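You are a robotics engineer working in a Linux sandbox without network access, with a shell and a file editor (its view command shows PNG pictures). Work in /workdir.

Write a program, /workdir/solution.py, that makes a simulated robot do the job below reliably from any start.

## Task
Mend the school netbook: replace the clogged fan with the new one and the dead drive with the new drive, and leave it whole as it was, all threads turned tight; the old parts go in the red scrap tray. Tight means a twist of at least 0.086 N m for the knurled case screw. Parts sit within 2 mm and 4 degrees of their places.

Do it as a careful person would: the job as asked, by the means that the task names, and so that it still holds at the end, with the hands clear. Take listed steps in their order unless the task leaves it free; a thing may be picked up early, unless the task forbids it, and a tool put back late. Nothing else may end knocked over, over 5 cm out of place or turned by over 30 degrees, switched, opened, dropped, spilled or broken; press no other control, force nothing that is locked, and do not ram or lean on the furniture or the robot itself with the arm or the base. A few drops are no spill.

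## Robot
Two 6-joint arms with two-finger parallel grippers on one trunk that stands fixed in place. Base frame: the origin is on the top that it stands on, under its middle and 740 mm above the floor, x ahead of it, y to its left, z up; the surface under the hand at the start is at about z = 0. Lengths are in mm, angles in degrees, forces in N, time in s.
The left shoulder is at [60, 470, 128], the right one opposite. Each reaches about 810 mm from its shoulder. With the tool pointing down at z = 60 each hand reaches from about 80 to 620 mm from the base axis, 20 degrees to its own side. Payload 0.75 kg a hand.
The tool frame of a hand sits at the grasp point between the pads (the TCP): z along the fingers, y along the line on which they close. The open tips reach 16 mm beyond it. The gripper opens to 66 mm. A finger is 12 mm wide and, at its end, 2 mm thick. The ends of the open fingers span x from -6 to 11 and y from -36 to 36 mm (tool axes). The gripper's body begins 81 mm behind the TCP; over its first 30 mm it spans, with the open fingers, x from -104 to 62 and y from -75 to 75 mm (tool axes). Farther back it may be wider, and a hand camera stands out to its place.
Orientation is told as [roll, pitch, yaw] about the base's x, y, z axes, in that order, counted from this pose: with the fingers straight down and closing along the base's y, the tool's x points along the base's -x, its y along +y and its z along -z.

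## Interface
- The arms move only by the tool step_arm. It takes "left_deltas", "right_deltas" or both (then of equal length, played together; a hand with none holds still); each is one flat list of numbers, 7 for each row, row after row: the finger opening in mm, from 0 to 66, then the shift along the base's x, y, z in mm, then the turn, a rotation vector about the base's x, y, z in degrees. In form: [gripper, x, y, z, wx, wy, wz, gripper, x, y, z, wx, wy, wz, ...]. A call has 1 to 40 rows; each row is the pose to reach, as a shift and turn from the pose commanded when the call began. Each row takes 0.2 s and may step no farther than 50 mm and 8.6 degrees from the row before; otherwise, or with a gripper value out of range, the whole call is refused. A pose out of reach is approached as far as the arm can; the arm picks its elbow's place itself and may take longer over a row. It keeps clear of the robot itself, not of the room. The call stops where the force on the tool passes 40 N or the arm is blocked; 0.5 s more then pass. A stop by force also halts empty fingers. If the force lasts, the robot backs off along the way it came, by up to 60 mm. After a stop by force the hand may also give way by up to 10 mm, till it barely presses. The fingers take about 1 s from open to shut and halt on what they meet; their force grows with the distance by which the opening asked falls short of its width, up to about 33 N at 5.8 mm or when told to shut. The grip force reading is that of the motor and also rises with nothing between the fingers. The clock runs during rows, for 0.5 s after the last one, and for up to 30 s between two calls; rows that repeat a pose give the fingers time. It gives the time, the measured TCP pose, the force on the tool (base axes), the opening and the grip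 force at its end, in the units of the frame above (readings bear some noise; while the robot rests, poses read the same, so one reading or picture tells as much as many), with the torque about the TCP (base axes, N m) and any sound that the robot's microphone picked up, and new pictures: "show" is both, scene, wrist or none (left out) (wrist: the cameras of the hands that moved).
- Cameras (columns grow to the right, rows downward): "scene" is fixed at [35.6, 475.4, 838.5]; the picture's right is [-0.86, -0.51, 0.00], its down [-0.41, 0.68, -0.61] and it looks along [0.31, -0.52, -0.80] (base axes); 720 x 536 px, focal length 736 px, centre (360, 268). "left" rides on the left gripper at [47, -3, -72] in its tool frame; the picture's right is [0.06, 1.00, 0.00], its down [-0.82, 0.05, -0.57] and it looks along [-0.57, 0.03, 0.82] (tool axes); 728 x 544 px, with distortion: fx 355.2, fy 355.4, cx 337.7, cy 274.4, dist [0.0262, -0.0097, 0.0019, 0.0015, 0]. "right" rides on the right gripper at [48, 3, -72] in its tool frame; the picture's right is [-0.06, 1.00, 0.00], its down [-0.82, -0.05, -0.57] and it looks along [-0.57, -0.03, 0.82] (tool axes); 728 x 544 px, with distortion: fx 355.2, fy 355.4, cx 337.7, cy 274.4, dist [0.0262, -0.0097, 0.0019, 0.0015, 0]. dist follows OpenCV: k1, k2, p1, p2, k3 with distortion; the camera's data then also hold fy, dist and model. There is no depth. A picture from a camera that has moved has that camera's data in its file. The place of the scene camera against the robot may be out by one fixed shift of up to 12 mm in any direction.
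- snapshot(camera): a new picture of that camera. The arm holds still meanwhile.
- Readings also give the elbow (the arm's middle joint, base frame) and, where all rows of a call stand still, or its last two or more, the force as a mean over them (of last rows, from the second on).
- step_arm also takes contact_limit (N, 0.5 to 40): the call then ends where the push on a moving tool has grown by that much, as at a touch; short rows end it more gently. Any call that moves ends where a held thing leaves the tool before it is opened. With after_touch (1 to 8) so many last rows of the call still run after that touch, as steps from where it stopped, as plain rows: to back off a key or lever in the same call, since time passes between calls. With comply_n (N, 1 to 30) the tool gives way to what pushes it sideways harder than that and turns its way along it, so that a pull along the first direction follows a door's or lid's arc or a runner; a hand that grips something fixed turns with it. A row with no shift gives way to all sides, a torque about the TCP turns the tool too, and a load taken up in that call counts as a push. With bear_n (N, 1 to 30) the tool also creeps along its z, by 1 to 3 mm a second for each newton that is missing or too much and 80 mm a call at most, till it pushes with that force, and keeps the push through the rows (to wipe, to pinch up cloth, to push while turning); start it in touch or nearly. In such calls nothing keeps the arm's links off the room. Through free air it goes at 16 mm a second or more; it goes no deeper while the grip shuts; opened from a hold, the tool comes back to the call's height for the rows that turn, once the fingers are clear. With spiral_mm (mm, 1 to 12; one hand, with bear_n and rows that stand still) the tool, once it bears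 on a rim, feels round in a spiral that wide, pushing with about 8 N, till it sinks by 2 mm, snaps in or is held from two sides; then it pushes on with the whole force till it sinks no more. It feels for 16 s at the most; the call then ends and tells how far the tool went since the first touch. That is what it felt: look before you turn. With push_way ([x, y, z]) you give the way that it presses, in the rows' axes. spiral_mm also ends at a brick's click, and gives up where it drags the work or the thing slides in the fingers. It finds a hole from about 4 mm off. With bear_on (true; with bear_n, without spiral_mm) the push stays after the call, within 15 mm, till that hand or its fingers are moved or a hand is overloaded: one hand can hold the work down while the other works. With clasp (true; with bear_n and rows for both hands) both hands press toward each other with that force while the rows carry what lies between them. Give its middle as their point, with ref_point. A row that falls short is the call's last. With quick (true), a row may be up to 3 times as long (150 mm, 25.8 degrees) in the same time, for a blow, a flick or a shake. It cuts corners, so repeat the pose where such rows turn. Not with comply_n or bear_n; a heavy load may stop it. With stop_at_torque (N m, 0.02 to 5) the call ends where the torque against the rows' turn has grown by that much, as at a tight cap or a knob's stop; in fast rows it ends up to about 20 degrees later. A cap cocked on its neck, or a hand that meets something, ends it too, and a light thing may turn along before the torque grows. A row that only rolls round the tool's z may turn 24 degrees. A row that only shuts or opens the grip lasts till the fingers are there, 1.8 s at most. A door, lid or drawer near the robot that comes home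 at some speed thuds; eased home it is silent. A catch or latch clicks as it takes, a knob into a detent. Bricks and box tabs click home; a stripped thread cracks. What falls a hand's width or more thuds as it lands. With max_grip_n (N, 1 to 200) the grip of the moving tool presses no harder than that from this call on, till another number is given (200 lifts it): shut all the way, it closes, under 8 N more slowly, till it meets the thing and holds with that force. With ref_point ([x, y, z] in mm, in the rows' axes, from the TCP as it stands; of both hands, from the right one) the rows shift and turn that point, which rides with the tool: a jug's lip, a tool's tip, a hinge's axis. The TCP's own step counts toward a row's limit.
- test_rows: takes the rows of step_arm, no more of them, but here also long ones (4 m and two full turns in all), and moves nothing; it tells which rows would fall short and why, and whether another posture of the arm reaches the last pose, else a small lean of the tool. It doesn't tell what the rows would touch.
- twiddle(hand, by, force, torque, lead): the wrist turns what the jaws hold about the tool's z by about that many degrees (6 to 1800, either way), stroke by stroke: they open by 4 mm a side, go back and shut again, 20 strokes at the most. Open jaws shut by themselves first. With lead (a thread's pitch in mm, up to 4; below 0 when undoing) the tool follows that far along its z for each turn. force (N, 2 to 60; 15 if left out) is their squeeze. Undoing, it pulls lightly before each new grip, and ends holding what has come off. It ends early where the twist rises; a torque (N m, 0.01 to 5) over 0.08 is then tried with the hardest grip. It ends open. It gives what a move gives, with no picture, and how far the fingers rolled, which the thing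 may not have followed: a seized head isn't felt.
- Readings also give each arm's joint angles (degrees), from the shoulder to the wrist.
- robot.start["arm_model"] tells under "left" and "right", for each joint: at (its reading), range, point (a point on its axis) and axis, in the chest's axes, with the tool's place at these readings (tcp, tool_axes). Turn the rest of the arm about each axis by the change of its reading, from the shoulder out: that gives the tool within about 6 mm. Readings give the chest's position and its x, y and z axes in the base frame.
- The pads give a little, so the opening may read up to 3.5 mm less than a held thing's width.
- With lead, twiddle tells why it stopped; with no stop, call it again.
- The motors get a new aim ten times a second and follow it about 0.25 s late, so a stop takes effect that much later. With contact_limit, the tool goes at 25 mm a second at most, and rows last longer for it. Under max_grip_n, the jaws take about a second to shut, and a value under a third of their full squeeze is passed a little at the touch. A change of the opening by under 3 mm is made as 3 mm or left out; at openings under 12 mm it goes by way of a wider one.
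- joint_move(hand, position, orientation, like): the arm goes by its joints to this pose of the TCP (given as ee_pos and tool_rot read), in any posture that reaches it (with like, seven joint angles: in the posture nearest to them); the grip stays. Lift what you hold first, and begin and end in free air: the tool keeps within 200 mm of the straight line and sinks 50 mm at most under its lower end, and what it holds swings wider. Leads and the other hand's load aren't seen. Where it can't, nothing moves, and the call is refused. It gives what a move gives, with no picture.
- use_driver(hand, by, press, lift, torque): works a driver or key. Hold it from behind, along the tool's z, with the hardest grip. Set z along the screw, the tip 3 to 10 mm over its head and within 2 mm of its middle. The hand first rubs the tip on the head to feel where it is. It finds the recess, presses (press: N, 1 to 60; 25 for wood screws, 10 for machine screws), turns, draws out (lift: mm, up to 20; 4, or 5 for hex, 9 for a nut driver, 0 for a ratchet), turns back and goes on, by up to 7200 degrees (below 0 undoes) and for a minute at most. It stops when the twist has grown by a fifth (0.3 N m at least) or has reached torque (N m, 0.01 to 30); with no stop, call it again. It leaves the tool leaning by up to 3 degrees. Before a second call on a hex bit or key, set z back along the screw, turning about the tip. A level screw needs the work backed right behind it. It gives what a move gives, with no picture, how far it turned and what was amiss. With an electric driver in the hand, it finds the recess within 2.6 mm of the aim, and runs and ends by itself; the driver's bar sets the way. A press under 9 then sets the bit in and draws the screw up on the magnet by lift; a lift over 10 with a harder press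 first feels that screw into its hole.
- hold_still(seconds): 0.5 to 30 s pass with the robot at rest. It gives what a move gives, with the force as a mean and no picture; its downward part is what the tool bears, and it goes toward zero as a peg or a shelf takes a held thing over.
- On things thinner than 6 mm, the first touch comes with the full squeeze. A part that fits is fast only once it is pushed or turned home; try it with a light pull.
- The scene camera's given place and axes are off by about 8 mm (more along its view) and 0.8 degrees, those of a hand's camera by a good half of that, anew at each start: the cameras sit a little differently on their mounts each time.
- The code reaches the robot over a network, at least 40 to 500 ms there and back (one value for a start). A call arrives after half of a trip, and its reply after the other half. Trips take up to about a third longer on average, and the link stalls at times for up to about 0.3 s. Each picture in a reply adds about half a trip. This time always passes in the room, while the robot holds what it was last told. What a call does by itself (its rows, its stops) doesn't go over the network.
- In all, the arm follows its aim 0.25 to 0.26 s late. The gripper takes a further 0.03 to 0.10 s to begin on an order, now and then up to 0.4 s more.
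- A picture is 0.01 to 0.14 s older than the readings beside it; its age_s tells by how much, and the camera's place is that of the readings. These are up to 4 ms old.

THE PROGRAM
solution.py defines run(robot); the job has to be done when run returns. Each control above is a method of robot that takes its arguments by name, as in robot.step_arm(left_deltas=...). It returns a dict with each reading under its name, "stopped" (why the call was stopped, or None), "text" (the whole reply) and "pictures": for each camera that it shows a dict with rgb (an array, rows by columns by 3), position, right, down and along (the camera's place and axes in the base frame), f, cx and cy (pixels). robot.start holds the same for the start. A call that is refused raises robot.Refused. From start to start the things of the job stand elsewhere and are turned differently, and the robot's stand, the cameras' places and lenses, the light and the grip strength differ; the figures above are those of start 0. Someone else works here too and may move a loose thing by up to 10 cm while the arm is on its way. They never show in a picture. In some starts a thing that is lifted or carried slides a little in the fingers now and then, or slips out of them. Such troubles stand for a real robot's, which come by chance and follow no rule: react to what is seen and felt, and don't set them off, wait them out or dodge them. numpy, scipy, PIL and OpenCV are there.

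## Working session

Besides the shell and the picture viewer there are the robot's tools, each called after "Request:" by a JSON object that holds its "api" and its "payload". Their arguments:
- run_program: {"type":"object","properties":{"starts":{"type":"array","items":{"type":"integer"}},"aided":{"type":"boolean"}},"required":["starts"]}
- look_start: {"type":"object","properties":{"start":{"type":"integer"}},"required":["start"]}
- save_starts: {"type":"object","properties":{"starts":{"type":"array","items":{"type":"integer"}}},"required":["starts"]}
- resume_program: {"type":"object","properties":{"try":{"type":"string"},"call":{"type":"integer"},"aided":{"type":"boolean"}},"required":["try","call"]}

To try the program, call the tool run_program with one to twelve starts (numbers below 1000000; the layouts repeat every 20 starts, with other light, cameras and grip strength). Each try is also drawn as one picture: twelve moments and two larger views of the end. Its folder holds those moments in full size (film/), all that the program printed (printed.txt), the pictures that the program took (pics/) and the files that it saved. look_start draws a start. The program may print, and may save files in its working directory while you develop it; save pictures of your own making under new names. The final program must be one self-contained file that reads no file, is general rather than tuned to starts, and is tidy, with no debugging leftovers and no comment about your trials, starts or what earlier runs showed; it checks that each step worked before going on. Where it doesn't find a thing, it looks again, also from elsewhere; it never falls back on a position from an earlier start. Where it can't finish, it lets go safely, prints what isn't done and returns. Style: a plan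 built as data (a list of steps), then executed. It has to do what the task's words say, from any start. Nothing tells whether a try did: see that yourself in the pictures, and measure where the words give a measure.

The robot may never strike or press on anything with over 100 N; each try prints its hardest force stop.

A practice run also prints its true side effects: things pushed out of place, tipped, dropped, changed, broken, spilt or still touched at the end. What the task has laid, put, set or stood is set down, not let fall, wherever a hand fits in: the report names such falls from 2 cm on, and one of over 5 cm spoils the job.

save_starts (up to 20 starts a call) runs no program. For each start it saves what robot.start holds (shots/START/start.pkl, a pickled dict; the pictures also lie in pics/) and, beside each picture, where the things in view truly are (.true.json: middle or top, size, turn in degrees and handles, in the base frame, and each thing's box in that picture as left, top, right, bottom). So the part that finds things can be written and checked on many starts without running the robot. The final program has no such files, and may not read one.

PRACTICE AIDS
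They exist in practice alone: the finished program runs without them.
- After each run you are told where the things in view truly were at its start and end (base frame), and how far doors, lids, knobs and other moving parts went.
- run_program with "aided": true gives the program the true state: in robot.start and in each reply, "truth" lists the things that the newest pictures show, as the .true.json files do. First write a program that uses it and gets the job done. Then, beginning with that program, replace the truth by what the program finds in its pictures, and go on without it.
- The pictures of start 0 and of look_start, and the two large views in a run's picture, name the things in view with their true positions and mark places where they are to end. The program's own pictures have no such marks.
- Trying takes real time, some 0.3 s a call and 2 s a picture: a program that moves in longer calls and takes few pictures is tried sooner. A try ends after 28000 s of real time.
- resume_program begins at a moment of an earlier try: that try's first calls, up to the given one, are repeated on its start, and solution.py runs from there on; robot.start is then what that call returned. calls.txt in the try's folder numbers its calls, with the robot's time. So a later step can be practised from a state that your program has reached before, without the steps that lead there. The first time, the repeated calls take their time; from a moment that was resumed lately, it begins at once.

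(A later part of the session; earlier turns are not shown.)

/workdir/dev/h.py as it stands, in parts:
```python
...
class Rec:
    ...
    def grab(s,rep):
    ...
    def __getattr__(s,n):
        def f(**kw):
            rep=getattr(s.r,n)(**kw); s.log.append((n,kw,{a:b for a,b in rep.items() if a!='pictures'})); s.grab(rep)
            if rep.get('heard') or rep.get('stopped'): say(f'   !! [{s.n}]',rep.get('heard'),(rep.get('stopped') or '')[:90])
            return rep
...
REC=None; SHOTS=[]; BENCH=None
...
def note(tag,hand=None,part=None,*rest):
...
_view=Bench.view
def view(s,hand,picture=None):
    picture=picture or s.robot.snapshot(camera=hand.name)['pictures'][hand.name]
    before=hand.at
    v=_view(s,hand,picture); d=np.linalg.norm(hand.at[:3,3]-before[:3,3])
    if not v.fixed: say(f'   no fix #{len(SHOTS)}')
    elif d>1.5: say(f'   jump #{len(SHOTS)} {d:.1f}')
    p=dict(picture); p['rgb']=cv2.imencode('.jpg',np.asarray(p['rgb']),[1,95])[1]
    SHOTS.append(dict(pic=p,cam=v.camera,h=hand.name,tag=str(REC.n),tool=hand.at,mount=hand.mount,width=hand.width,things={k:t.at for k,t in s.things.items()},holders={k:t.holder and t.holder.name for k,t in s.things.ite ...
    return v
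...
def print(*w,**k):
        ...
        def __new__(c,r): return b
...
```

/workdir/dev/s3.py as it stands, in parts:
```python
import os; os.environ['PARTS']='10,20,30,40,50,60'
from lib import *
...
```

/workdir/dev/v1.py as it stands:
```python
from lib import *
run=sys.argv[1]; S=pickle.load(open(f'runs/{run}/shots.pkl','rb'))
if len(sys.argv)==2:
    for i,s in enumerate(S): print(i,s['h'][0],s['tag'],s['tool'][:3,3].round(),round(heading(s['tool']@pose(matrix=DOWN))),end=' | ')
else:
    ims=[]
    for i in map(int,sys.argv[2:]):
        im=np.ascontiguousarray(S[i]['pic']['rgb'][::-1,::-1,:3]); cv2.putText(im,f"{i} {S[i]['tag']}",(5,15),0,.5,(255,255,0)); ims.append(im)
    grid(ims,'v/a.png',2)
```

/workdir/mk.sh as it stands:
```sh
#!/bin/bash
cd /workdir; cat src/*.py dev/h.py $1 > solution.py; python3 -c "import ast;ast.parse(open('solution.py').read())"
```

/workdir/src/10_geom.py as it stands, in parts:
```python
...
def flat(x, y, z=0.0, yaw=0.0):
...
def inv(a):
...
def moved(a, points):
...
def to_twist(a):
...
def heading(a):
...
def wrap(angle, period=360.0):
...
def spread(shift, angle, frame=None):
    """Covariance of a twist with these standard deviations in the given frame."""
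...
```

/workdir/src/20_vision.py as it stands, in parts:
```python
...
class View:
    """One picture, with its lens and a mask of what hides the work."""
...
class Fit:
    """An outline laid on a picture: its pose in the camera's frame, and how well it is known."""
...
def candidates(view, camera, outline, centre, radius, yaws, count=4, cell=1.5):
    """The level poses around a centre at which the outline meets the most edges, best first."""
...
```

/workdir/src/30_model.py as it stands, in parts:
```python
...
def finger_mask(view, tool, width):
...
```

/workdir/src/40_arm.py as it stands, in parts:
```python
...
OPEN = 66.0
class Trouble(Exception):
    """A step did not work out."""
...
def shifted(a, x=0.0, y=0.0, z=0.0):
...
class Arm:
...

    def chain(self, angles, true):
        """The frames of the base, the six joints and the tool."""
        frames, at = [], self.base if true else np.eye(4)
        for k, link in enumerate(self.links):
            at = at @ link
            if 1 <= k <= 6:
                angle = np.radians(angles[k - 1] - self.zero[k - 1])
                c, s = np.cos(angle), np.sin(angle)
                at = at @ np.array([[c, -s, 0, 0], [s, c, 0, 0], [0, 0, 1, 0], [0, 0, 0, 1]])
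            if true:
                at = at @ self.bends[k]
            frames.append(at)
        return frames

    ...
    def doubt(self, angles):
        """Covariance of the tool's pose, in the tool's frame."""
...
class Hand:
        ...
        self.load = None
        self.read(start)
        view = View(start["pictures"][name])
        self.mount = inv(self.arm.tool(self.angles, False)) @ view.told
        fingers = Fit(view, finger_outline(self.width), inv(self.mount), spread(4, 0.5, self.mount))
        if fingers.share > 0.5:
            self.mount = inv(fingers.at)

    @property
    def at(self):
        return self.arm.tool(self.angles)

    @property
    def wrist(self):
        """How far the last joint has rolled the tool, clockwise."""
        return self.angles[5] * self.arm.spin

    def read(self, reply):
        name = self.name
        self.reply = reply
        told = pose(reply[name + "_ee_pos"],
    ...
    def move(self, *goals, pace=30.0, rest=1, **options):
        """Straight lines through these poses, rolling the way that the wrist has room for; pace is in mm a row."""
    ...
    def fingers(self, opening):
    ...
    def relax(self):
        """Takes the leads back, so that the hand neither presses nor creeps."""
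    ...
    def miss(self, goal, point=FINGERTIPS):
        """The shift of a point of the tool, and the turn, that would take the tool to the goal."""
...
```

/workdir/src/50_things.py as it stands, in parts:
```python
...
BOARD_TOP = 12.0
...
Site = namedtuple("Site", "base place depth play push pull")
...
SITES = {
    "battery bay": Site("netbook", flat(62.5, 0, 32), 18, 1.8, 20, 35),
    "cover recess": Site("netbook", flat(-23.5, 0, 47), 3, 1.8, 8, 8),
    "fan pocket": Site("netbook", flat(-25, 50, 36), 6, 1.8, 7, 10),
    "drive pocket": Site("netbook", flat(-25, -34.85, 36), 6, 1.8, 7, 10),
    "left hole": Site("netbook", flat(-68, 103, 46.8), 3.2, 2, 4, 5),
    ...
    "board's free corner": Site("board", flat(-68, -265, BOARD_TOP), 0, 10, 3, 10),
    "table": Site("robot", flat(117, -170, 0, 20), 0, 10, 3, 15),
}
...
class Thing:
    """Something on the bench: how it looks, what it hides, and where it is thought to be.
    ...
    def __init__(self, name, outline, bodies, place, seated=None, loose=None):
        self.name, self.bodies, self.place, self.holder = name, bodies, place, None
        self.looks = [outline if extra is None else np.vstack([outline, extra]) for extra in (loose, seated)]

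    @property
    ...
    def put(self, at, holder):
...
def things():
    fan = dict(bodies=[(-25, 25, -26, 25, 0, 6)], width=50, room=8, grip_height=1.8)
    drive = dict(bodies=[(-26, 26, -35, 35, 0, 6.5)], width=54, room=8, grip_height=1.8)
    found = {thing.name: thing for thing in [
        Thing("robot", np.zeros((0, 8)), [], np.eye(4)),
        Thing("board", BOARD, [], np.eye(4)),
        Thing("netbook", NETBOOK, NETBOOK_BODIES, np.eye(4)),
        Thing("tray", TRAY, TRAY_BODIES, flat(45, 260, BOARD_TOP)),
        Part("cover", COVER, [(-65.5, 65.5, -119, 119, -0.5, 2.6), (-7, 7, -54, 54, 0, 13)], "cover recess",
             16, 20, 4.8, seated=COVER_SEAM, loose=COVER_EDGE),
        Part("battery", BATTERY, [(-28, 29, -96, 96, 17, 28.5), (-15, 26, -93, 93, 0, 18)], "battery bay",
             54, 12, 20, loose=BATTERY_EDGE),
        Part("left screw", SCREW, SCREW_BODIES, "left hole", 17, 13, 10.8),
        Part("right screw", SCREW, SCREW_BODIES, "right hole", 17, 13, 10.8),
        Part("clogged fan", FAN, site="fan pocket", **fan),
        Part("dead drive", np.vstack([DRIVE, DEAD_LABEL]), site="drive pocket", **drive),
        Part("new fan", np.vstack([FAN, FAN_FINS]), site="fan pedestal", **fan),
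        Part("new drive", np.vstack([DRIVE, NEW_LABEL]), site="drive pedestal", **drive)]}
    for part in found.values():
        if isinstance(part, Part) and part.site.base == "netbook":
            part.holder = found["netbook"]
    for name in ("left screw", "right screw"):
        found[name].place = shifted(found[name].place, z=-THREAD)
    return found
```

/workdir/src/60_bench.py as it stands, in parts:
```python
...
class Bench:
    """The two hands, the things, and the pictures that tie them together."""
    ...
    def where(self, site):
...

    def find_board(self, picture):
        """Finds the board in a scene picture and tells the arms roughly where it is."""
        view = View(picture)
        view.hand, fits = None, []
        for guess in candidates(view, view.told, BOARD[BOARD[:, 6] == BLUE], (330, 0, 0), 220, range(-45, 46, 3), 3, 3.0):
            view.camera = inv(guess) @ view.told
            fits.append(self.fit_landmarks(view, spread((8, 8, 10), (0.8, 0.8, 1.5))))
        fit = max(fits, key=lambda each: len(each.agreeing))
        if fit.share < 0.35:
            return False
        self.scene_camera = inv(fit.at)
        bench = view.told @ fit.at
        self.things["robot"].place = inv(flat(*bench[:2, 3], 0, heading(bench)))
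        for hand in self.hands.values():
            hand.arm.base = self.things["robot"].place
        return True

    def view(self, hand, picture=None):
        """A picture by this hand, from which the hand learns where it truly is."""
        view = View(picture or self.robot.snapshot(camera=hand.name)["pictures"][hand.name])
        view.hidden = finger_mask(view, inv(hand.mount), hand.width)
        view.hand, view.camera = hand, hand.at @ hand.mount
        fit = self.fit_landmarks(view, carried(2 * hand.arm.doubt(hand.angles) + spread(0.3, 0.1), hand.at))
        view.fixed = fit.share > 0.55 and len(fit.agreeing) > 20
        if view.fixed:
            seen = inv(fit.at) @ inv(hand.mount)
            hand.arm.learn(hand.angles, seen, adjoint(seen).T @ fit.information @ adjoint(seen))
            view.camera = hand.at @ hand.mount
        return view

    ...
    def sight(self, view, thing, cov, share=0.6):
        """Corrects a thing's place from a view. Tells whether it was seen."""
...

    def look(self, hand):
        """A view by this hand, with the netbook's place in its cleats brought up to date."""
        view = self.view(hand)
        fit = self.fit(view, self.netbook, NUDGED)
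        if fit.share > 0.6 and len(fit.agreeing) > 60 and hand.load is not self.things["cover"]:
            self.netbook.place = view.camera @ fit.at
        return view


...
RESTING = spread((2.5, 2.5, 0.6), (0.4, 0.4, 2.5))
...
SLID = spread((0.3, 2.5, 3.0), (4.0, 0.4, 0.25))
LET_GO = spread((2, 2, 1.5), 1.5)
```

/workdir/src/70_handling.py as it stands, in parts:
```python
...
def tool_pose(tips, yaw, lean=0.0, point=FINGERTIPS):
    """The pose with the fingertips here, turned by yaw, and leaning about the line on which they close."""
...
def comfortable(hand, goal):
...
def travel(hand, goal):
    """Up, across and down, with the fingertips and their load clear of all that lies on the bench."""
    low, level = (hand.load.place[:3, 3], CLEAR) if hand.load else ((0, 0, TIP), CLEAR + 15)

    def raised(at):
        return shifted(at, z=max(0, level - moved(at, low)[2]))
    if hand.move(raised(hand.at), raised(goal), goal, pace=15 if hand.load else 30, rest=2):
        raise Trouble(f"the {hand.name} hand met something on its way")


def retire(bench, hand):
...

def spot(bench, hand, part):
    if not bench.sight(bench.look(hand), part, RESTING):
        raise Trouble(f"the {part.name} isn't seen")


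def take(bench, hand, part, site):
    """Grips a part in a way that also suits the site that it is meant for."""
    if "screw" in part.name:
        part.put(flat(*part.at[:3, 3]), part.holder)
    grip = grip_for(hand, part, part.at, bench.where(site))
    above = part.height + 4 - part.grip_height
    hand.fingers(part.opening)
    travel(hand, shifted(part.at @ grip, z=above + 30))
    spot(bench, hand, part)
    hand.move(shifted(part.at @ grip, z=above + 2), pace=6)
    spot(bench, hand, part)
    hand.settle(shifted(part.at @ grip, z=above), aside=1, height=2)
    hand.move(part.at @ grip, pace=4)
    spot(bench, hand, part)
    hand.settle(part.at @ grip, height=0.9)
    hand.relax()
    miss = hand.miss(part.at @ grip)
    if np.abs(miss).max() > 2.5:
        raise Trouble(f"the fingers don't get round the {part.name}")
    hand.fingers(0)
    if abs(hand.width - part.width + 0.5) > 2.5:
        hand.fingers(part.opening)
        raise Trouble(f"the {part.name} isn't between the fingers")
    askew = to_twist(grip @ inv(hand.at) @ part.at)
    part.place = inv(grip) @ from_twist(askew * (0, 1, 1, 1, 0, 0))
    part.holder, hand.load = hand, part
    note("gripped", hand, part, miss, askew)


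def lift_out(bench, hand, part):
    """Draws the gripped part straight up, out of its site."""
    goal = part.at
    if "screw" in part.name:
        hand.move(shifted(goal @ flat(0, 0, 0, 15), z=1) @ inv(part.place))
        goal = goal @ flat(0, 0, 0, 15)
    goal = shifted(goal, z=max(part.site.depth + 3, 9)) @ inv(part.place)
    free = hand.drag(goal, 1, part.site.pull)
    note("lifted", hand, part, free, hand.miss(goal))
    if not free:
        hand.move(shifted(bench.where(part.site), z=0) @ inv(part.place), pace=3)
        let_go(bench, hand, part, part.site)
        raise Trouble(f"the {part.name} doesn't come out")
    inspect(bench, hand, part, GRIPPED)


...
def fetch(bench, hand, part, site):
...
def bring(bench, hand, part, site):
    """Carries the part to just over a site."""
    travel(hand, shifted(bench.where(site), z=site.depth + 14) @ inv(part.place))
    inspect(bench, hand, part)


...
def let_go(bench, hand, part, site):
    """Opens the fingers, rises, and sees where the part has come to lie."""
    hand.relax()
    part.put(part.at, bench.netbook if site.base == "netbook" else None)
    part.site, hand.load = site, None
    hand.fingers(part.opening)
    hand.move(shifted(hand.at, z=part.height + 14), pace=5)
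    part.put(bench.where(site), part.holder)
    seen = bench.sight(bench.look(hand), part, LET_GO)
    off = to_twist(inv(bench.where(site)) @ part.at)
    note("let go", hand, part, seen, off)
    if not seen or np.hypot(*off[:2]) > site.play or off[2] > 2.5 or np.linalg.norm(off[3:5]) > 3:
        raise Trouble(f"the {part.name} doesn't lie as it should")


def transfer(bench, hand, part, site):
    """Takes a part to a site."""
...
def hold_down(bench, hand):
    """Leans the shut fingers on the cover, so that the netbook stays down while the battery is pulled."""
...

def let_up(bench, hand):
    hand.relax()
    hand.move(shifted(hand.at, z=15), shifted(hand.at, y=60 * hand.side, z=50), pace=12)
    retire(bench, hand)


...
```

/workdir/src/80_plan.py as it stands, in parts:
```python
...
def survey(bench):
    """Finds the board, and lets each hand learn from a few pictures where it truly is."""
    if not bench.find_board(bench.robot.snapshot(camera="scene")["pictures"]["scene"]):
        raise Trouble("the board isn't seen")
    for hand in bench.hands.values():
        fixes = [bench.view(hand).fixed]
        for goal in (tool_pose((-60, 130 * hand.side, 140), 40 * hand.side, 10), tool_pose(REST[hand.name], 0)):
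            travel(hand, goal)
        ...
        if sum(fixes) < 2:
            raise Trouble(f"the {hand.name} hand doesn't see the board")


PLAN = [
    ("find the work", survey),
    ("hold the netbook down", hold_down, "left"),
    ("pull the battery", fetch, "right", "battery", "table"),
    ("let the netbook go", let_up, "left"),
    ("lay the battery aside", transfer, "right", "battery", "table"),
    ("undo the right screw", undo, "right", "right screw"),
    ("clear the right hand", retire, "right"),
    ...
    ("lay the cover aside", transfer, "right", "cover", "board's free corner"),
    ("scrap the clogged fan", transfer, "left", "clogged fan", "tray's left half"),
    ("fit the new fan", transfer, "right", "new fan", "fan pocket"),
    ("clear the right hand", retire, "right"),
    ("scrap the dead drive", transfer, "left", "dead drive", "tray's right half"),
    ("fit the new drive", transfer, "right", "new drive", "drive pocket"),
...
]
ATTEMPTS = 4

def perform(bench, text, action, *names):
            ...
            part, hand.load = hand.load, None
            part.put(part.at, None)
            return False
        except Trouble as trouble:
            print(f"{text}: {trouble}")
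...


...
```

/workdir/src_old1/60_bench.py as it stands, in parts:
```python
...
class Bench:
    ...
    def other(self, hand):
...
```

```bash
cd /workdir && cut -c1-200 runs/022_start3/notes.txt | grep -v "on screw" | sed 's/  */ /g'; echo; cut -c1-200 runs/022_start0/notes.txt | sed 's/  */ /g' | head -30
```

```text
== 0 find the work call 0 t=0.0
 jump #0 26.3
 jump #1 1.9
 jump #3 17.4
== 1 hold the netbook down call 11 t=15.6
 drag -4.3/1 -4.1/6
[21] holding L0.0 [ 0.8 0.4 -1.2 -1.9 2.5 2.5]
== 2 pull the battery call 21 t=32.9
[32] gripped R53.7 battery [63.0 0.5 32.0 -0.1 -0.3 0.1] T[62,1,47]y0t0 [-0.8 -0.5 1.1 0.0 0.5 -0.1] [-0.4 0.1 1.2 0.2 0.3 -0.1]
 !! [41] pop 
 drag 21.1/4 21.1/9 21.0/13 19.8/14 18.3/13 17.2/12 13.3/9 12.0/11 6.5/7 3.7/11 -0.9/10
[43] lifted R53.7 battery [63.4 0.1 53.9 -0.1 -0.5 0.3] T[63,0,69]y0t1 True [-0.3 0.3 -0.9 0.0 0.2 -0.2]
[44] in hand R53.7 battery [63.3 0.7 53.8 1.0 -0.4 0.3] T[63,0,69]y0t1 0.92 2.6 [-0.1 0.8 -0.2 1.2 0.1 -0.0]
== 3 let the netbook go call 44 t=61.7
== 4 lay the battery aside call 47 t=71.1
[49] in hand R53.7 battery [-245.8 -125.9 7.7 -0.4 0.2 20.8] T[-246,-126,23]y21t1 1.0 0.7 [ 0.0 0.0 0.0 0.0 -0.0 0.0]
 drag -1.1/2 -1.1/5
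[54] down R53.7 battery [-243.5 -124.3 -0.4 0.1 -0.2 21.1] T[-244,-124,15]y21t0 [-0.6 0.5 0.4 -0.1 0.2 -0.2]
[58] let go R65.6 battery [-243.4 -124.5 -0.3 -0.1 0.1 21.1] T[-244,-124,15]y21t0 True [ 0.3 -1.0 -0.3 -0.1 0.2 0.2]
== 5 undo the right screw call 58 t=89.6
== 6 clear the right hand call 103 t=195.6
== 7 undo the left screw call 104 t=200.4
== 8 stand the left screw in a holder call 143 t=304.4
[155] gripped L16.5 left screw [-67.5 103.0 46.9 0.1 -0.1 0.5] T[-68,104,56]y24t0 [-0.4 0.3 0.6 0.3 -0.0 -0.1] [-0.1 0.6 0.5 0.3 0.1 -0.1]
 drag 6.4/1 2.6/2 -0.3/2
[159] lifted L16.5 left screw [-66.5 103.0 56.2 -0.1 -0.2 15.4] T[-67,104,65]y39t0 True [-0.9 -0.0 -0.3 0.1 0.1 0.1]
[160] in hand L16.5 left screw [-66.8 103.2 55.9 -0.1 -0.2 15.5] T[-67,104,65]y39t0 0.82 0.8 [-0.0 0.2 -0.1 0.0 -0.0 0.0]
[162] in hand L16.5 left screw [-88.9 245.5 37.7 -0.0 0.2 0.0] T[-89,246,47]y23t0 0.76 0.5 [ 0.0 0.0 0.0 0.0 0.0 -0.0]
 drag -8.7/-1 -5.4/-3 -2.9/-3 -1.6/0 -1.5/4 -1.4/7
[173] down L16.5 left screw [-90.1 245.3 14.7 0.2 0.0 0.0] T[-90,246,24]y23t0 [ 0.2 -0.2 0.1 -0.2 -0.0 -0.0]
[177] let go L30.5 left screw [-89.9 245.3 15.4 0.2 -0.0 -0.0] T[-90,246,24]y23t0 True [-0.0 0.2 0.6 0.2 -0.0 -0.0]
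== 9 stand the right screw in a holder call 177 t=356.7
[192] gripped L16.2 right screw [ -67.5 -102.9 46.8 -0.0 -0.4 0.4] T[-68,-102,56]y20t0 [-1.2 -0.5 0.5 -0.1 0.5 -0.3] [ 0.2 -0.5 0.6 -0.2 0.3 -0.2]
 drag -0.9/2
[194] lifted L16.2 right screw [ -66.3 -103.6 56.8 -0.9 -0.3 14.4] T[-67,-103,66]y34t1 True [-1.3 0.5 -0.9 0.8 -0.0 1.0]
[195] in hand L16.2 right screw [ -66.4 -103.7 56.7 -0.8 -0.3 14.4] T[-67,-103,66]y34t1 1.0 0.5 [-0.0 -0.1 -0.1 0.0 -0.0 0.0]
 no fix #43
[197] in hand L16.2 right screw [-88.0 188.3 36.4 -0.3 -0.1 -0.0] T[-88,188,46]y19t1 0.93 0.5 [0.0 0.0 0.0 0.0 0.0 0.0]
 drag -8.7/-1 -5.7/-2 -3.2/-1 -1.1/-0 -1.1/1 -0.8/2 -0.7/3 -0.7/5
[214] down L16.2 right screw [-89.9 189.7 14.0 0.0 -0.2 -0.0] T[-90,189,24]y19t0 [-0.0 0.4 0.8 -0.0 0.2 0.0]
[218] let go L30.2 right screw [-89.8 189.6 14.3 0.4 -0.4 0.0] T[-90,189,24]y18t0 True [ 0.1 -0.5 -0.5 0.4 -0.4 0.0]
== 10 clear the left hand call 218 t=412.8
== 11 lay the cover aside call 219 t=418.1
[232] gripped R15.1 cover [-23.8 1.1 46.4 -0.4 0.5 -0.5] T[-24,1,54]y0t0 [ 0.4 -0.1 0.1 0.2 -0.4 0.4] [ 0.4 0.0 0.1 0.2 -0.4 0.5]
 drag 7.7/1 6.7/4 4.3/3 1.6/2 -0.8/1
[237] lifted R15.1 cover [-23.6 1.5 56.2 -0.3 0.5 -0.6] T[-24,2,64]y0t0 True [-0.2 -0.4 -0.8 -0.1 0.0 0.1]
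[238] in hand R15.1 cover [-23.6 1.5 57.4 0.4 0.7 -0.5] T[-24,2,64]y0t0 0.94 3.0 [-0.3 0.0 0.9 0.7 0.2 0.2]
 no fix #49
[240] in hand R15.1 cover [ -68.3 -265.6 22.3 -0.3 -0.4 -0.1] T[-69,-266,30]y0t1 0.87 2.1 [ 0.3 -0.1 -0.8 -0.4 -0.6 0.1]
 drag -0.9/0 -1.0/4
[243] down R15.1 cover [ -69.1 -265.4 11.5 -0.3 0.3 -0.0] T[-69,-265,19]y0t0 [ 1.1 0.4 0.5 0.3 -0.3 0.0]
 no fix #50
[247] let go R36.2 cover [ -69.5 -265.3 11.4 -0.0 0.1 0.0] T[-70,-265,19]y0t0 True [-1.5 -0.3 -0.6 -0.0 0.1 0.0]
== 12 scrap the clogged fan call 247 t=458.4
[261] gripped L48.9 clogged fan [-24.6 50.8 36.0 0.0 -0.2 0.0] T[-25,50,41]y0t0 [ 0.1 0.2 0.3 -0.2 0.1 0.0] [-0.2 0.8 0.2 -0.0 0.2 0.0]
 drag 5.2/-3 2.7/-3 -3.9/-2
[264] lifted L48.9 clogged fan [-24.0 48.6 48.8 -0.9 -0.6 0.1] T[-24,48,54]y0t1 True [-0.5 2.2 -3.9 0.9 0.4 -0.0]
[265] in hand L48.9 clogged fan [-24.0 47.8 48.7 -0.9 -0.5 0.1] T[-24,48,54]y0t1 1.0 2.5 [-0.1 -0.7 0.3 -0.0 0.0 -0.0]
[267] in hand L48.9 clogged fan [ 44.1 303.0 30.8 -0.1 0.2 0.0] T[44,303,36]y0t0 1.0 0.2 [ 0.0 0.0 0.0 -0.0 -0.0 -0.0]
 drag -4.1/1 -1.7/1 -1.5/3
[271] down L48.9 clogged fan [ 45.5 301.8 16.0 0.1 -0.2 -0.0] T[45,302,21]y0t0 [-0.5 0.2 -0.0 -0.1 0.2 0.0]
[275] let go L57.8 clogged fan [ 45.6 301.6 16.4 0.3 0.1 -0.0] T[45,301,21]y0t0 True [ 0.6 -0.4 0.4 0.3 0.1 -0.0]
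== 13 fit the new fan call 275 t=497.9
[286] gripped R48.9 new fan [ 65.5 -200.1 20.2 -0.2 -0.3 -0.0] T[65,-200,25]y0t0 [ 0.1 -0.3 0.8 -0.1 0.2 -0.1] [-0.1 -0.5 0.7 -0.3 0.3 0.0]
 drag 7.7/1 4.0/1 1.1/1 -0.1/1
[290] lifted R48.9 new fan [ 65.8 -200.2 29.3 -0.2 -0.4 0.0] T[65,-200,34]y0t0 True [-0.3 0.1 -0.1 0.0 0.1 -0.0]
[291] in hand R48.9 new fan [ 65.9 -200.0 29.4 -0.1 -0.4 0.0] T[65,-200,34]y0t0 0.99 0.6 [-0.1 0.2 -0.0 0.1 0.0 0.0]
[293] in hand R48.9 new fan [-26.8 50.9 52.5 -0.2 0.4 -0.0] T[-27,51,58]y0t1 0.99 0.1 [ 0.0 0.0 0.0 -0.0 0.0 0.0]
 drag -7.2/-3 -3.8/-2 -1.9/-0 -1.8/3 -1.6/2 -1.6/0 -1.6/-0 -1.6/-0 -1.7/-0 -1.6/1 -1.7/5 -1.7/9
[315] down R48.9 new fan [-24.8 51.1 36.2 -0.1 0.1 0.0] T[-25,51,41]y0t0 [-0.1 -0.1 -0.2 0.1 -0.1 -0.0]
[319] let go R57.8 new fan [-24.7 51.3 35.7 -0.3 0.1 -0.0] T[-25,51,41]y0t0 True [ 0.2 0.4 -0.3 -0.3 0.1 0.0]
== 14 clear the right hand call 319 t=555.4
== 15 scrap the dead drive call 320 t=560.3
[330] gripped L52.9 dead drive [-25.3 -34.1 36.0 -0.0 0.2 0.2] T[-25,-37,40]y0t0 [-0.2 -0.2 -0.5 -0.1 0.2 -0.1] [ 0.4 0.1 -0.6 -0.0 0.0 -0.2]
 !! [334] None stopped in row 2 (left hand): the held thing left the tool; the commanded pose is now the 
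 drag 6.1/1 2.5/-1 2.2/2
>> scrap the dead drive: the dead drive slipped out of the left hand
>> Not done: scrap the dead drive; fit the new drive; put the cover on; clear the right hand; start the right screw; start the left screw; tighten the left screw; clear the left hand; tighten the righ

== 0 find the work call 0 t=0.0
 jump #0 12.9
 jump #1 2.2
 jump #3 21.8
 jump #4 1.9
== 1 hold the netbook down call 11 t=14.8
 drag -4.4/-1 -4.3/2 -4.2/5
[20] holding L0.0 [ 1.3 1.0 -1.5 -1.8 3.1 3.0]
== 2 pull the battery call 20 t=30.0
[35] gripped R53.5 battery [62.2 0.3 32.1 0.0 0.9 0.1] T[62,1,47]y0t0 [ 0.5 0.1 0.2 0.1 -0.9 -0.1] [ 0.4 0.0 0.2 0.1 -0.8 -0.1]
 !! [44] pop 
 drag 20.2/2 20.2/7 20.2/13 19.8/17 18.3/18 14.9/17 12.1/16 10.9/17 5.2/17 -0.0/17
[45] lifted R53.5 battery [62.6 0.1 53.1 0.2 0.9 0.0] T[63,1,68]y0t0 True [-0.4 0.3 -0.0 -0.2 -0.0 0.1]
[46] in hand R53.5 battery [62.9 0.5 52.8 0.5 0.8 -0.1] T[63,1,68]y0t0 0.96 2.4 [ 0.0 0.6 -0.2 0.2 -0.1 -0.0]
== 3 let the netbook go call 46 t=61.0
== 4 lay the battery aside call 49 t=70.0
 no fix #11
[51] in hand R53.7 battery [-207.7 -190.0 9.3 -1.6 -0.3 20.9] T[-208,-191,24]y21t2 1.0 2.5 [ 0.0 -0.6 -0.1 -1.5 -0.1 0.2]
 !! [54] None stopped in row 2 (right hand): the force on the tool passed its limit at 40 N (the reading
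 drag -7.9/6
[55] down R53.5 battery [-208.9 -188.6 6.4 0.2 0.2 21.3] T[-208,-191,21]y22t4 [ 0.4 -0.1 -6.4 -0.2 -0.2 -0.1]
>> lay the battery aside: the battery doesn't go down
 no fix #12
[58] in hand R53.5 battery [-208.9 -194.1 10.7 -4.7 -0.6 21.4] T[-209,-194,26]y21t5 0.99 7.2 [-0.0 -1.8 0.1 -3.9 0.0 0.3]
 !! [63] None stopped in row 2 (right hand): the force on the tool passed its limit at 40 N (the reading
 drag -8.1/5
[64] down R53.5 battery [-208.9 -186.7 6.6 0.7 0.0 20.7] T[-209,-189,21]y21t4 [ 0.4 -2.0 -6.6 -0.7 -0.2 0.5]
>> lay the battery aside: the battery doesn't go down
 no fix #13
[67] in hand R53.5 battery [-208.4 -192.5 11.3 -4.9 -0.3 21.0] T[-209,-193,26]y21t5 0.99 7.5 [-0.1 -2.0 -0.2 -4.2 0.1 0.0]
```

View /workdir/runs/022_start0/film.png

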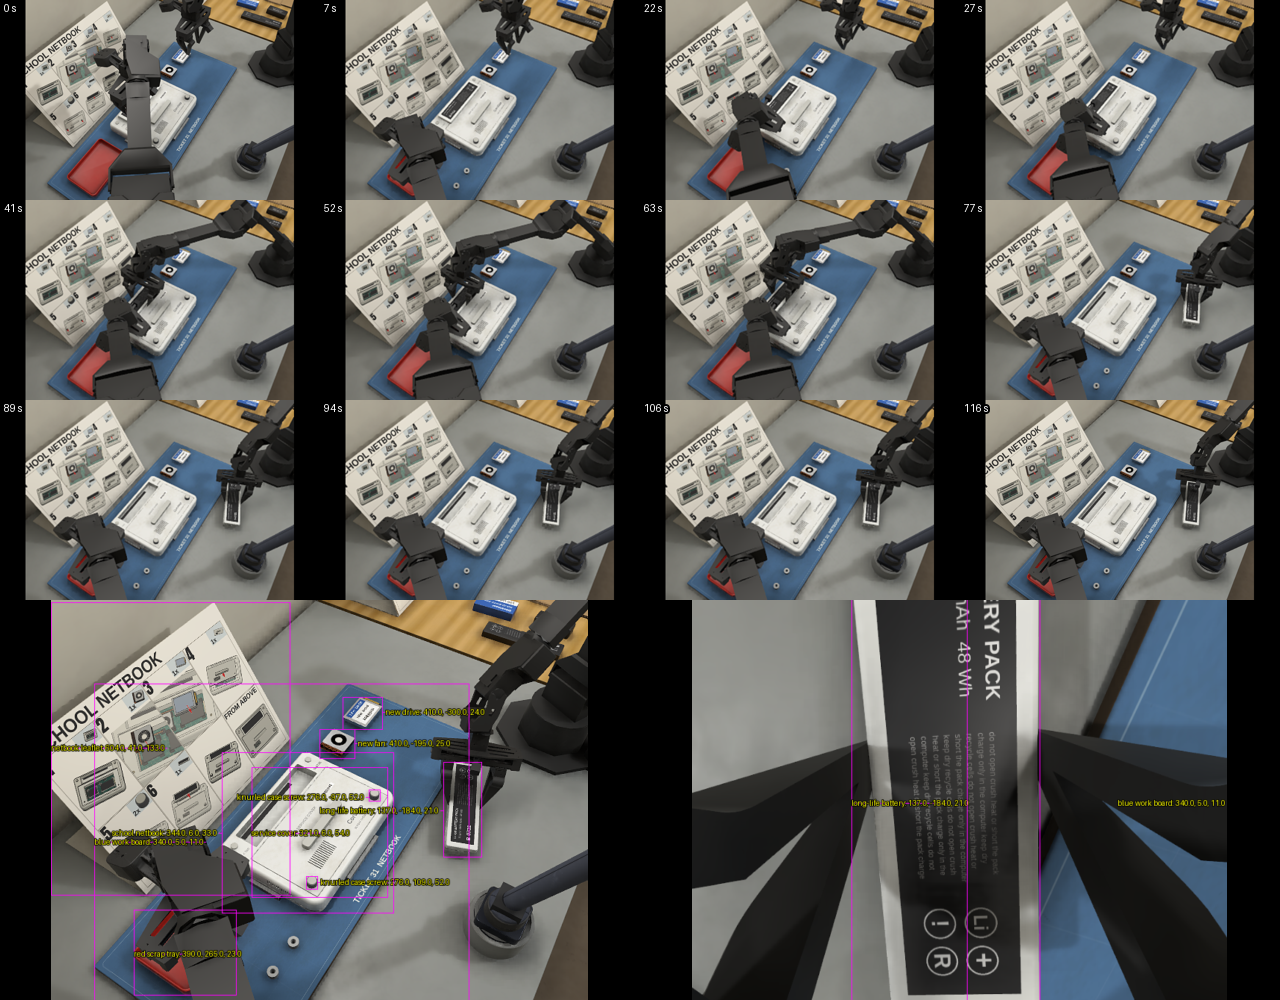

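```bash
cd /workdir && python3 - <<'E'
p='src/50_things.py'; s=open(p).read()
s=s.replace('''    "table": Site("robot", flat(117, -170, 0, 20), 0, 10, 3, 15),''','''    "table": Site("table", flat(-228, -170, 0, 20), 0, 10, 3, 15),''')
s=s.replace('Thing("robot", np.zeros((0, 8)), [], np.eye(4)),','Thing("table", np.zeros((0, 8)), [], np.eye(4)),')
s=s.replace('''        self.name, self.bodies, self.place, self.holder = name, bodies, place, None
''','''        self.name, self.bodies, self.place, self.holder = name, bodies, place, None
        self.astray = False
''')
open(p,'w').write(s)
p='src/60_bench.py'; s=open(p).read()
s=s.replace('''        self.things["robot"].place = inv(flat(*bench[:2, 3], 0, heading(bench)))
        for hand in self.hands.values():
            hand.arm.base = self.things["robot"].place
''','''        for hand in self.hands.values():
            hand.arm.base = inv(flat(*bench[:2, 3], 0, heading(bench)))
''')
s=s.replace('''    def look(self, hand):''','''    def recognise(self, view, thing, centre, radius):
        """Looks for a thing anywhere round a centre, however it is turned. Tells whether it was found."""
        others = [other.at[:3, 3] for other in self.things.values()
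                  if other is not thing and isinstance(other, Part) and not other.astray]
        best, score = None, 0.4 * len(thing.outline)
        for level in (6, 20, 42):
            for guess in candidates(view, view.camera, thing.outline, (*centre[:2], level), radius, range(0, 360, 5)):
                fit = Fit(view, thing.outline, inv(view.camera) @ guess, self.along_sight(view, guess) + FALLEN)
                at = view.camera @ fit.at
                taken = min(np.linalg.norm(at[:3, 3] - other) for other in others) < 12
                if fit.share > 0.7 and len(fit.agreeing) > score and not taken and -6 < at[2, 3] < 70:
                    best, score = at, len(fit.agreeing)
        if best is not None:
            thing.put(best, None)
        return best is not None

    @staticmethod
    def along_sight(view, at, deviation=10.0):
        """Covariance of a pose whose distance from the camera is in doubt."""
        way = np.r_[moved(inv(at), view.camera[:3, 3]), 0, 0, 0]
        return np.outer(way, way) * deviation ** 2 / (way @ way)

    def look(self, hand):''')
s=s.replace("LET_GO =","FALLEN = spread(2.5, (4, 4, 3))\nLET_GO =")
open(p,'w').write(s)
E
cat >> dev/lib.py <<'E'
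def shot(s):
    p=dict(s['pic'])
    if p['rgb'].ndim<3: p['rgb']=cv2.imdecode(p['rgb'],1)
    return p
def offline(s):
    """bench and view as they were at a saved shot"""
    b=Bench.__new__(Bench); b.things=things(); b.netbook=b.things['netbook']
    class H: pass
    b.hands={}
    for k,at in s['hands'].items(): h=H(); h.at=at; h.name=k; h.load=None; b.hands[k]=h
    b.netbook.place=s['things']['netbook']
    for k,t in b.things.items():
        if k in s['things'] and k!='netbook': t.put(s['things'][k],{**b.things,**b.hands}.get(s['holders'][k]))
    v=View(shot(s)); v.hidden=finger_mask(v,inv(s['mount']),s['width']); v.hand=b.hands[s['h']]; v.camera=s['cam']
    return b,v
E
sed -i "s/S\[i\]\['pic'\]\['rgb'\]/shot(S[i])['rgb']/" dev/v1.py
cat > dev/s4.py <<'E'
import os,time; os.environ['PARTS']='10,20,30,40,50,60'
from lib import *
S=pickle.load(open('runs/022_start3/shots.pkl','rb'))
for i,n in((5,'new fan'),(5,'new drive'),(2,'tray'),(1,'tray'),(4,'battery'),(4,'new fan'),(50,'cover'),(57,'new fan'),(57,'new drive'),(51,'clogged fan'),(51,'dead drive'),(56,'tray'),(56,'clogged fan')):
    b,v=offline(S[i]); t=b.things[n]; at=t.at; t0=time.time(); t.put(at,None)
    ok=b.recognise(v,t,at[:3,3]+[50,-60,0],130); print(i,n,ok,to_twist(inv(at)@t.at),round(time.time()-t0,1))
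E
python3 dev/s4.py; python3 dev/v1.py 022_start3 2 5 57 51
```

```text
5 new fan False [0. 0. 0. 0. 0. 0.] 1.2
5 new drive True [ 0.24 -0.04  0.11  0.07 -0.39  0.1 ] 1.5
2 tray True [ -1.83  -0.19   0.5   -4.96   0.36 179.82] 1.0
1 tray True [-3.32 -3.62  3.04  0.19 -1.17 -0.28] 1.0
4 battery False [0. 0. 0. 0. 0. 0.] 1.8
4 new fan True [ 0.3   0.03  0.14 -0.12 -0.01 -0.07] 1.3
50 cover True [-1.5  -4.21 -1.    1.18  0.13 -0.03] 2.2
57 new fan True [ 0.37 -0.17  0.08 -0.38  0.13 -0.06] 1.4
57 new drive True [ 0.14 -0.08  0.07 -0.13 -0.12 -0.04] 1.5
51 clogged fan True [-0.02 -0.12  0.23  0.47  0.23  0.11] 1.0
51 dead drive False [ 0.  0.  0.  0.  0. -0.] 1.8
56 tray False [0. 0. 0. 0. 0. 0.] 1.1
56 clogged fan True [ 0.61 -0.41  0.41  0.28  0.14 -0.04] 1.1
```

View /workdir/v/a.png

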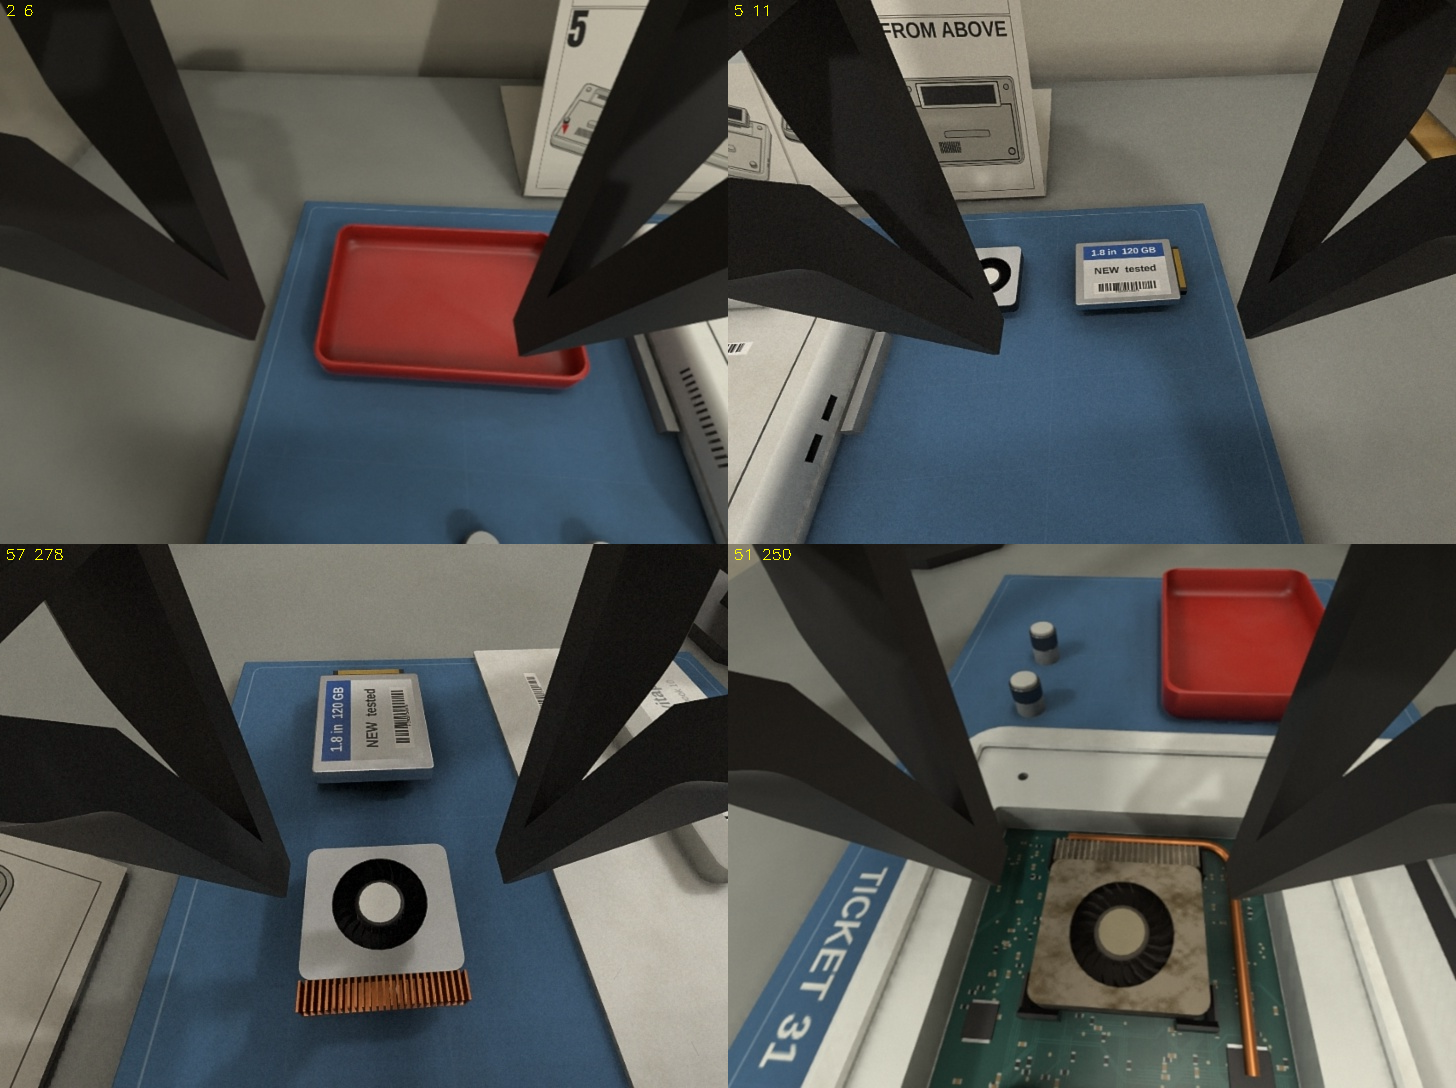

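```bash
cd /workdir && python3 - <<'E'
p='src/50_things.py'; s=open(p).read()
s=s.replace('flat(-228, -170, 0, 20)','flat(-228, 300, 0, 20)')
open(p,'w').write(s)

p='src/60_bench.py'; s=open(p).read()
s=s.replace('''    def view(self, hand, picture=None):''','''    def scene(self):
        view = View(self.robot.snapshot(camera="scene")["pictures"]["scene"])
        view.hand, view.camera = None, self.scene_camera
        return view

    def view(self, hand, picture=None):''')
s=s.replace('''    def find_board(self, picture):
        """Finds the board in a scene picture and tells the arms roughly where it is."""
        view = View(picture)
        view.hand, fits = None, []
''','''    def find_board(self):
        """Finds the board in a scene picture and tells the arms roughly where it is."""
        view, fits = self.scene(), []
''')
s=s.replace('''    def view(self, hand, picture=None):
        """A picture by this hand, from which the hand learns where it truly is."""
        view = View(picture or self.robot.snapshot(camera=hand.name)["pictures"][hand.name])''','''    def view(self, hand):
        """A picture by this hand, from which the hand learns where it truly is."""
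        view = View(self.robot.snapshot(camera=hand.name)["pictures"][hand.name])''')
open(p,'w').write(s)

p='src/70_handling.py'; s=open(p).read()
a=s.index("def spot("); b=s.index("def take(")
s=s[:a]+'''def viewpoints(hand, centre):
    """Poses from which the hand's camera looks down round a centre."""
    for yaw in (90 * hand.side, 0, -60 * hand.side):
        for lean in (0, 10, 20, 30):
            goal = tool_pose((*centre[:2], 130), yaw, lean if yaw * hand.side > 0 else -lean)
            if comfortable(hand, goal):
                yield goal
                break


def find(bench, hand, thing):
    """Searches for a thing that isn't where it should be: close by, in the scene picture, then all round."""
    last, thing.astray = thing.at[:3, 3], True
    if not hand.load:
        hand.fingers(OPEN)

    def found_round(centre):
        for goal in viewpoints(hand, centre):
            travel(hand, goal)
            if bench.recognise(bench.view(hand), thing, centre, 115):
                note("found", hand, thing)
                return True
        return False
    if found_round(last):
        return
    retire(bench, hand)
    if bench.recognise(bench.scene(), thing, last, 220) and found_round(thing.at[:3, 3]):
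        return
    if not any(found_round(last + (x, y, 0)) for x, y in ((-90, 0), (0, -90), (0, 90), (90, 0))):
        thing.put(flat(*last), None)
        raise Trouble(f"the {thing.name} isn't found")


def spot(bench, hand, part):
    if not bench.sight(bench.look(hand), part, FALLEN if part.astray else RESTING):
        part.astray = True
        raise Trouble(f"the {part.name} isn't where it was")


'''+s[b:]
s=s.replace('''    if "screw" in part.name:
        part.put(flat(*part.at[:3, 3]), part.holder)
    grip =''','''    if part.astray:
        find(bench, hand, part)
    if "screw" in part.name:
        part.put(flat(*part.at[:3, 3]), part.holder)
    grip =''')
s=s.replace("    part.holder, hand.load = hand, part\n","    part.holder, hand.load, part.astray = hand, part, False\n")
s=s.replace('''    goal = part.at
    if "screw" in part.name:
        hand.move(shifted(goal @ flat(0, 0, 0, 15), z=1) @ inv(part.place))
        goal = goal @ flat(0, 0, 0, 15)
    goal = shifted(goal, z=max(part.site.depth + 3, 9)) @ inv(part.place)
''','''    if "screw" in part.name:
        hand.move(part.at @ flat(0, 0, 0, 15) @ inv(part.place))
    begin = hand.at
    goal = shifted(begin, z=max(part.site.depth + 3, 9))
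''')
s=s.replace("        hand.move(shifted(bench.where(part.site), z=0) @ inv(part.place), pace=3)\n","        hand.move(begin, pace=3)\n")
s=s.replace('''    note("let go", hand, part, seen, off)
    if not seen or np.hypot(*off[:2]) > site.play or off[2] > 2.5 or np.linalg.norm(off[3:5]) > 3:
        raise''','''    note("let go", hand, part, seen, off)
    if not seen or np.hypot(*off[:2]) > site.play or off[2] > 2.5 or np.linalg.norm(off[3:5]) > 3:
        part.astray = True
        raise''')
s=s.replace('''def let_up(bench, hand):
    hand.relax()
    hand.move(shifted(hand.at, z=15), shifted(hand.at, y=60 * hand.side, z=50), pace=12)
    retire(bench, hand)
''','''def pull_battery(bench, hand, helper, battery, site):
    """Pulls the battery out of its catch while the helper holds the netbook down, and lays it aside."""
    if hand.load is not battery and np.linalg.norm((battery.at - bench.where(SITES["battery bay"]))[:2, 3]) < 8:
        try:
            hold_down(bench, helper)
            fetch(bench, hand, battery, site)
        finally:
            helper.relax()
            helper.move(shifted(helper.at, z=15), shifted(helper.at, y=60 * helper.side, z=50), pace=12)
            retire(bench, helper)
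    transfer(bench, hand, battery, site)


def see_tray(bench, hand):
    tray = bench.things["tray"]
    if not bench.sight(bench.look(hand), tray, RESTING):
        find(bench, hand, tray)
        tray.put(flat(*tray.at[:2, 3], BOARD_TOP, wrap(heading(tray.at), 180)), None)
        raise Trouble("the tray has been moved")
    note("tray", hand, tray)


def scrap(bench, hand, part, site):
    """Lays an old part in the tray, which is looked for on the way."""
    fetch(bench, hand, part, site)
    travel(hand, shifted(bench.where(site), z=40) @ inv(part.place))
    see_tray(bench, hand)
    transfer(bench, hand, part, site)
    retire(bench, hand)
''')
s=s.replace('''    travel(hand, shifted(bench.where(site), z=site.depth + 14) @ inv(part.place))
''','''    travel(hand, shifted(bench.where(site), z=site.depth + 14) @ inv(part.place))
''')
s=s.replace('''    if hand.move(raised(hand.at), raised(goal), goal, pace=15 if hand.load else 30, rest=2):
''','''    stations = [raised(hand.at), raised(goal)] if np.linalg.norm(hand.miss(goal)[:2]) > 8 else []
    if hand.move(*stations, goal, pace=15 if hand.load else 30, rest=2):
''')
open(p,'w').write(s)

p='src/80_plan.py'; s=open(p).read()
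s=s.replace('bench.find_board(bench.robot.snapshot(camera="scene")["pictures"]["scene"])','bench.find_board()')
s=s.replace('''doesn't see the board")
''','''doesn't see the board")
    bench.things["table"].place = flat(0, bench.hands["right"].arm.shoulder[1])
''')
s=s.replace('''    ("hold the netbook down", hold_down, "left"),
    ("pull the battery", fetch, "right", "battery", "table"),
    ("let the netbook go", let_up, "left"),
    ("lay the battery aside", transfer, "right", "battery", "table"),
''','''    ("take the battery out", pull_battery, "right", "left", "battery", "table"),
''')
s=s.replace('fan", transfer, "left", "clogged','fan", scrap, "left", "clogged').replace('drive", transfer, "left", "dead','drive", scrap, "left", "dead')
s=s.replace("ATTEMPTS = 4","ATTEMPTS = 6")
s=s.replace('''            part.put(part.at, None)
            return False
''','''            part.put(part.at, None)
            part.astray = True
''')
open(p,'w').write(s)
p='src/40_arm.py'; s=open(p).read()
s=s.replace('''    def chain(self, angles, true):''','''    @property
    def shoulder(self):
        return self.chain(self.zero, True)[0][:3, 3]

    def chain(self, angles, true):''')
open(p,'w').write(s)
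p='dev/h.py'; s=open(p).read()
s=s.replace('''def view(s,hand,picture=None):
    picture=picture or s.robot.snapshot(camera=hand.name)['pictures'][hand.name]
    before=hand.at
    v=_view(s,hand,picture); d=''','''def view(s,hand):
    before=hand.at
    v=_view(s,hand); picture=REC.pic[hand.name]; d=''')
s=s.replace("s.grab(rep)\n            if rep.get('heard')","s.grab(rep); s.pic=rep.get('pictures')\n            if rep.get('heard')")
s=s.replace("elif d>1.5:","elif d>1.5 and len(SHOTS)>5:")
open(p,'w').write(s)
E
./mk.sh dev/none.py
```

```text
(no output)
```

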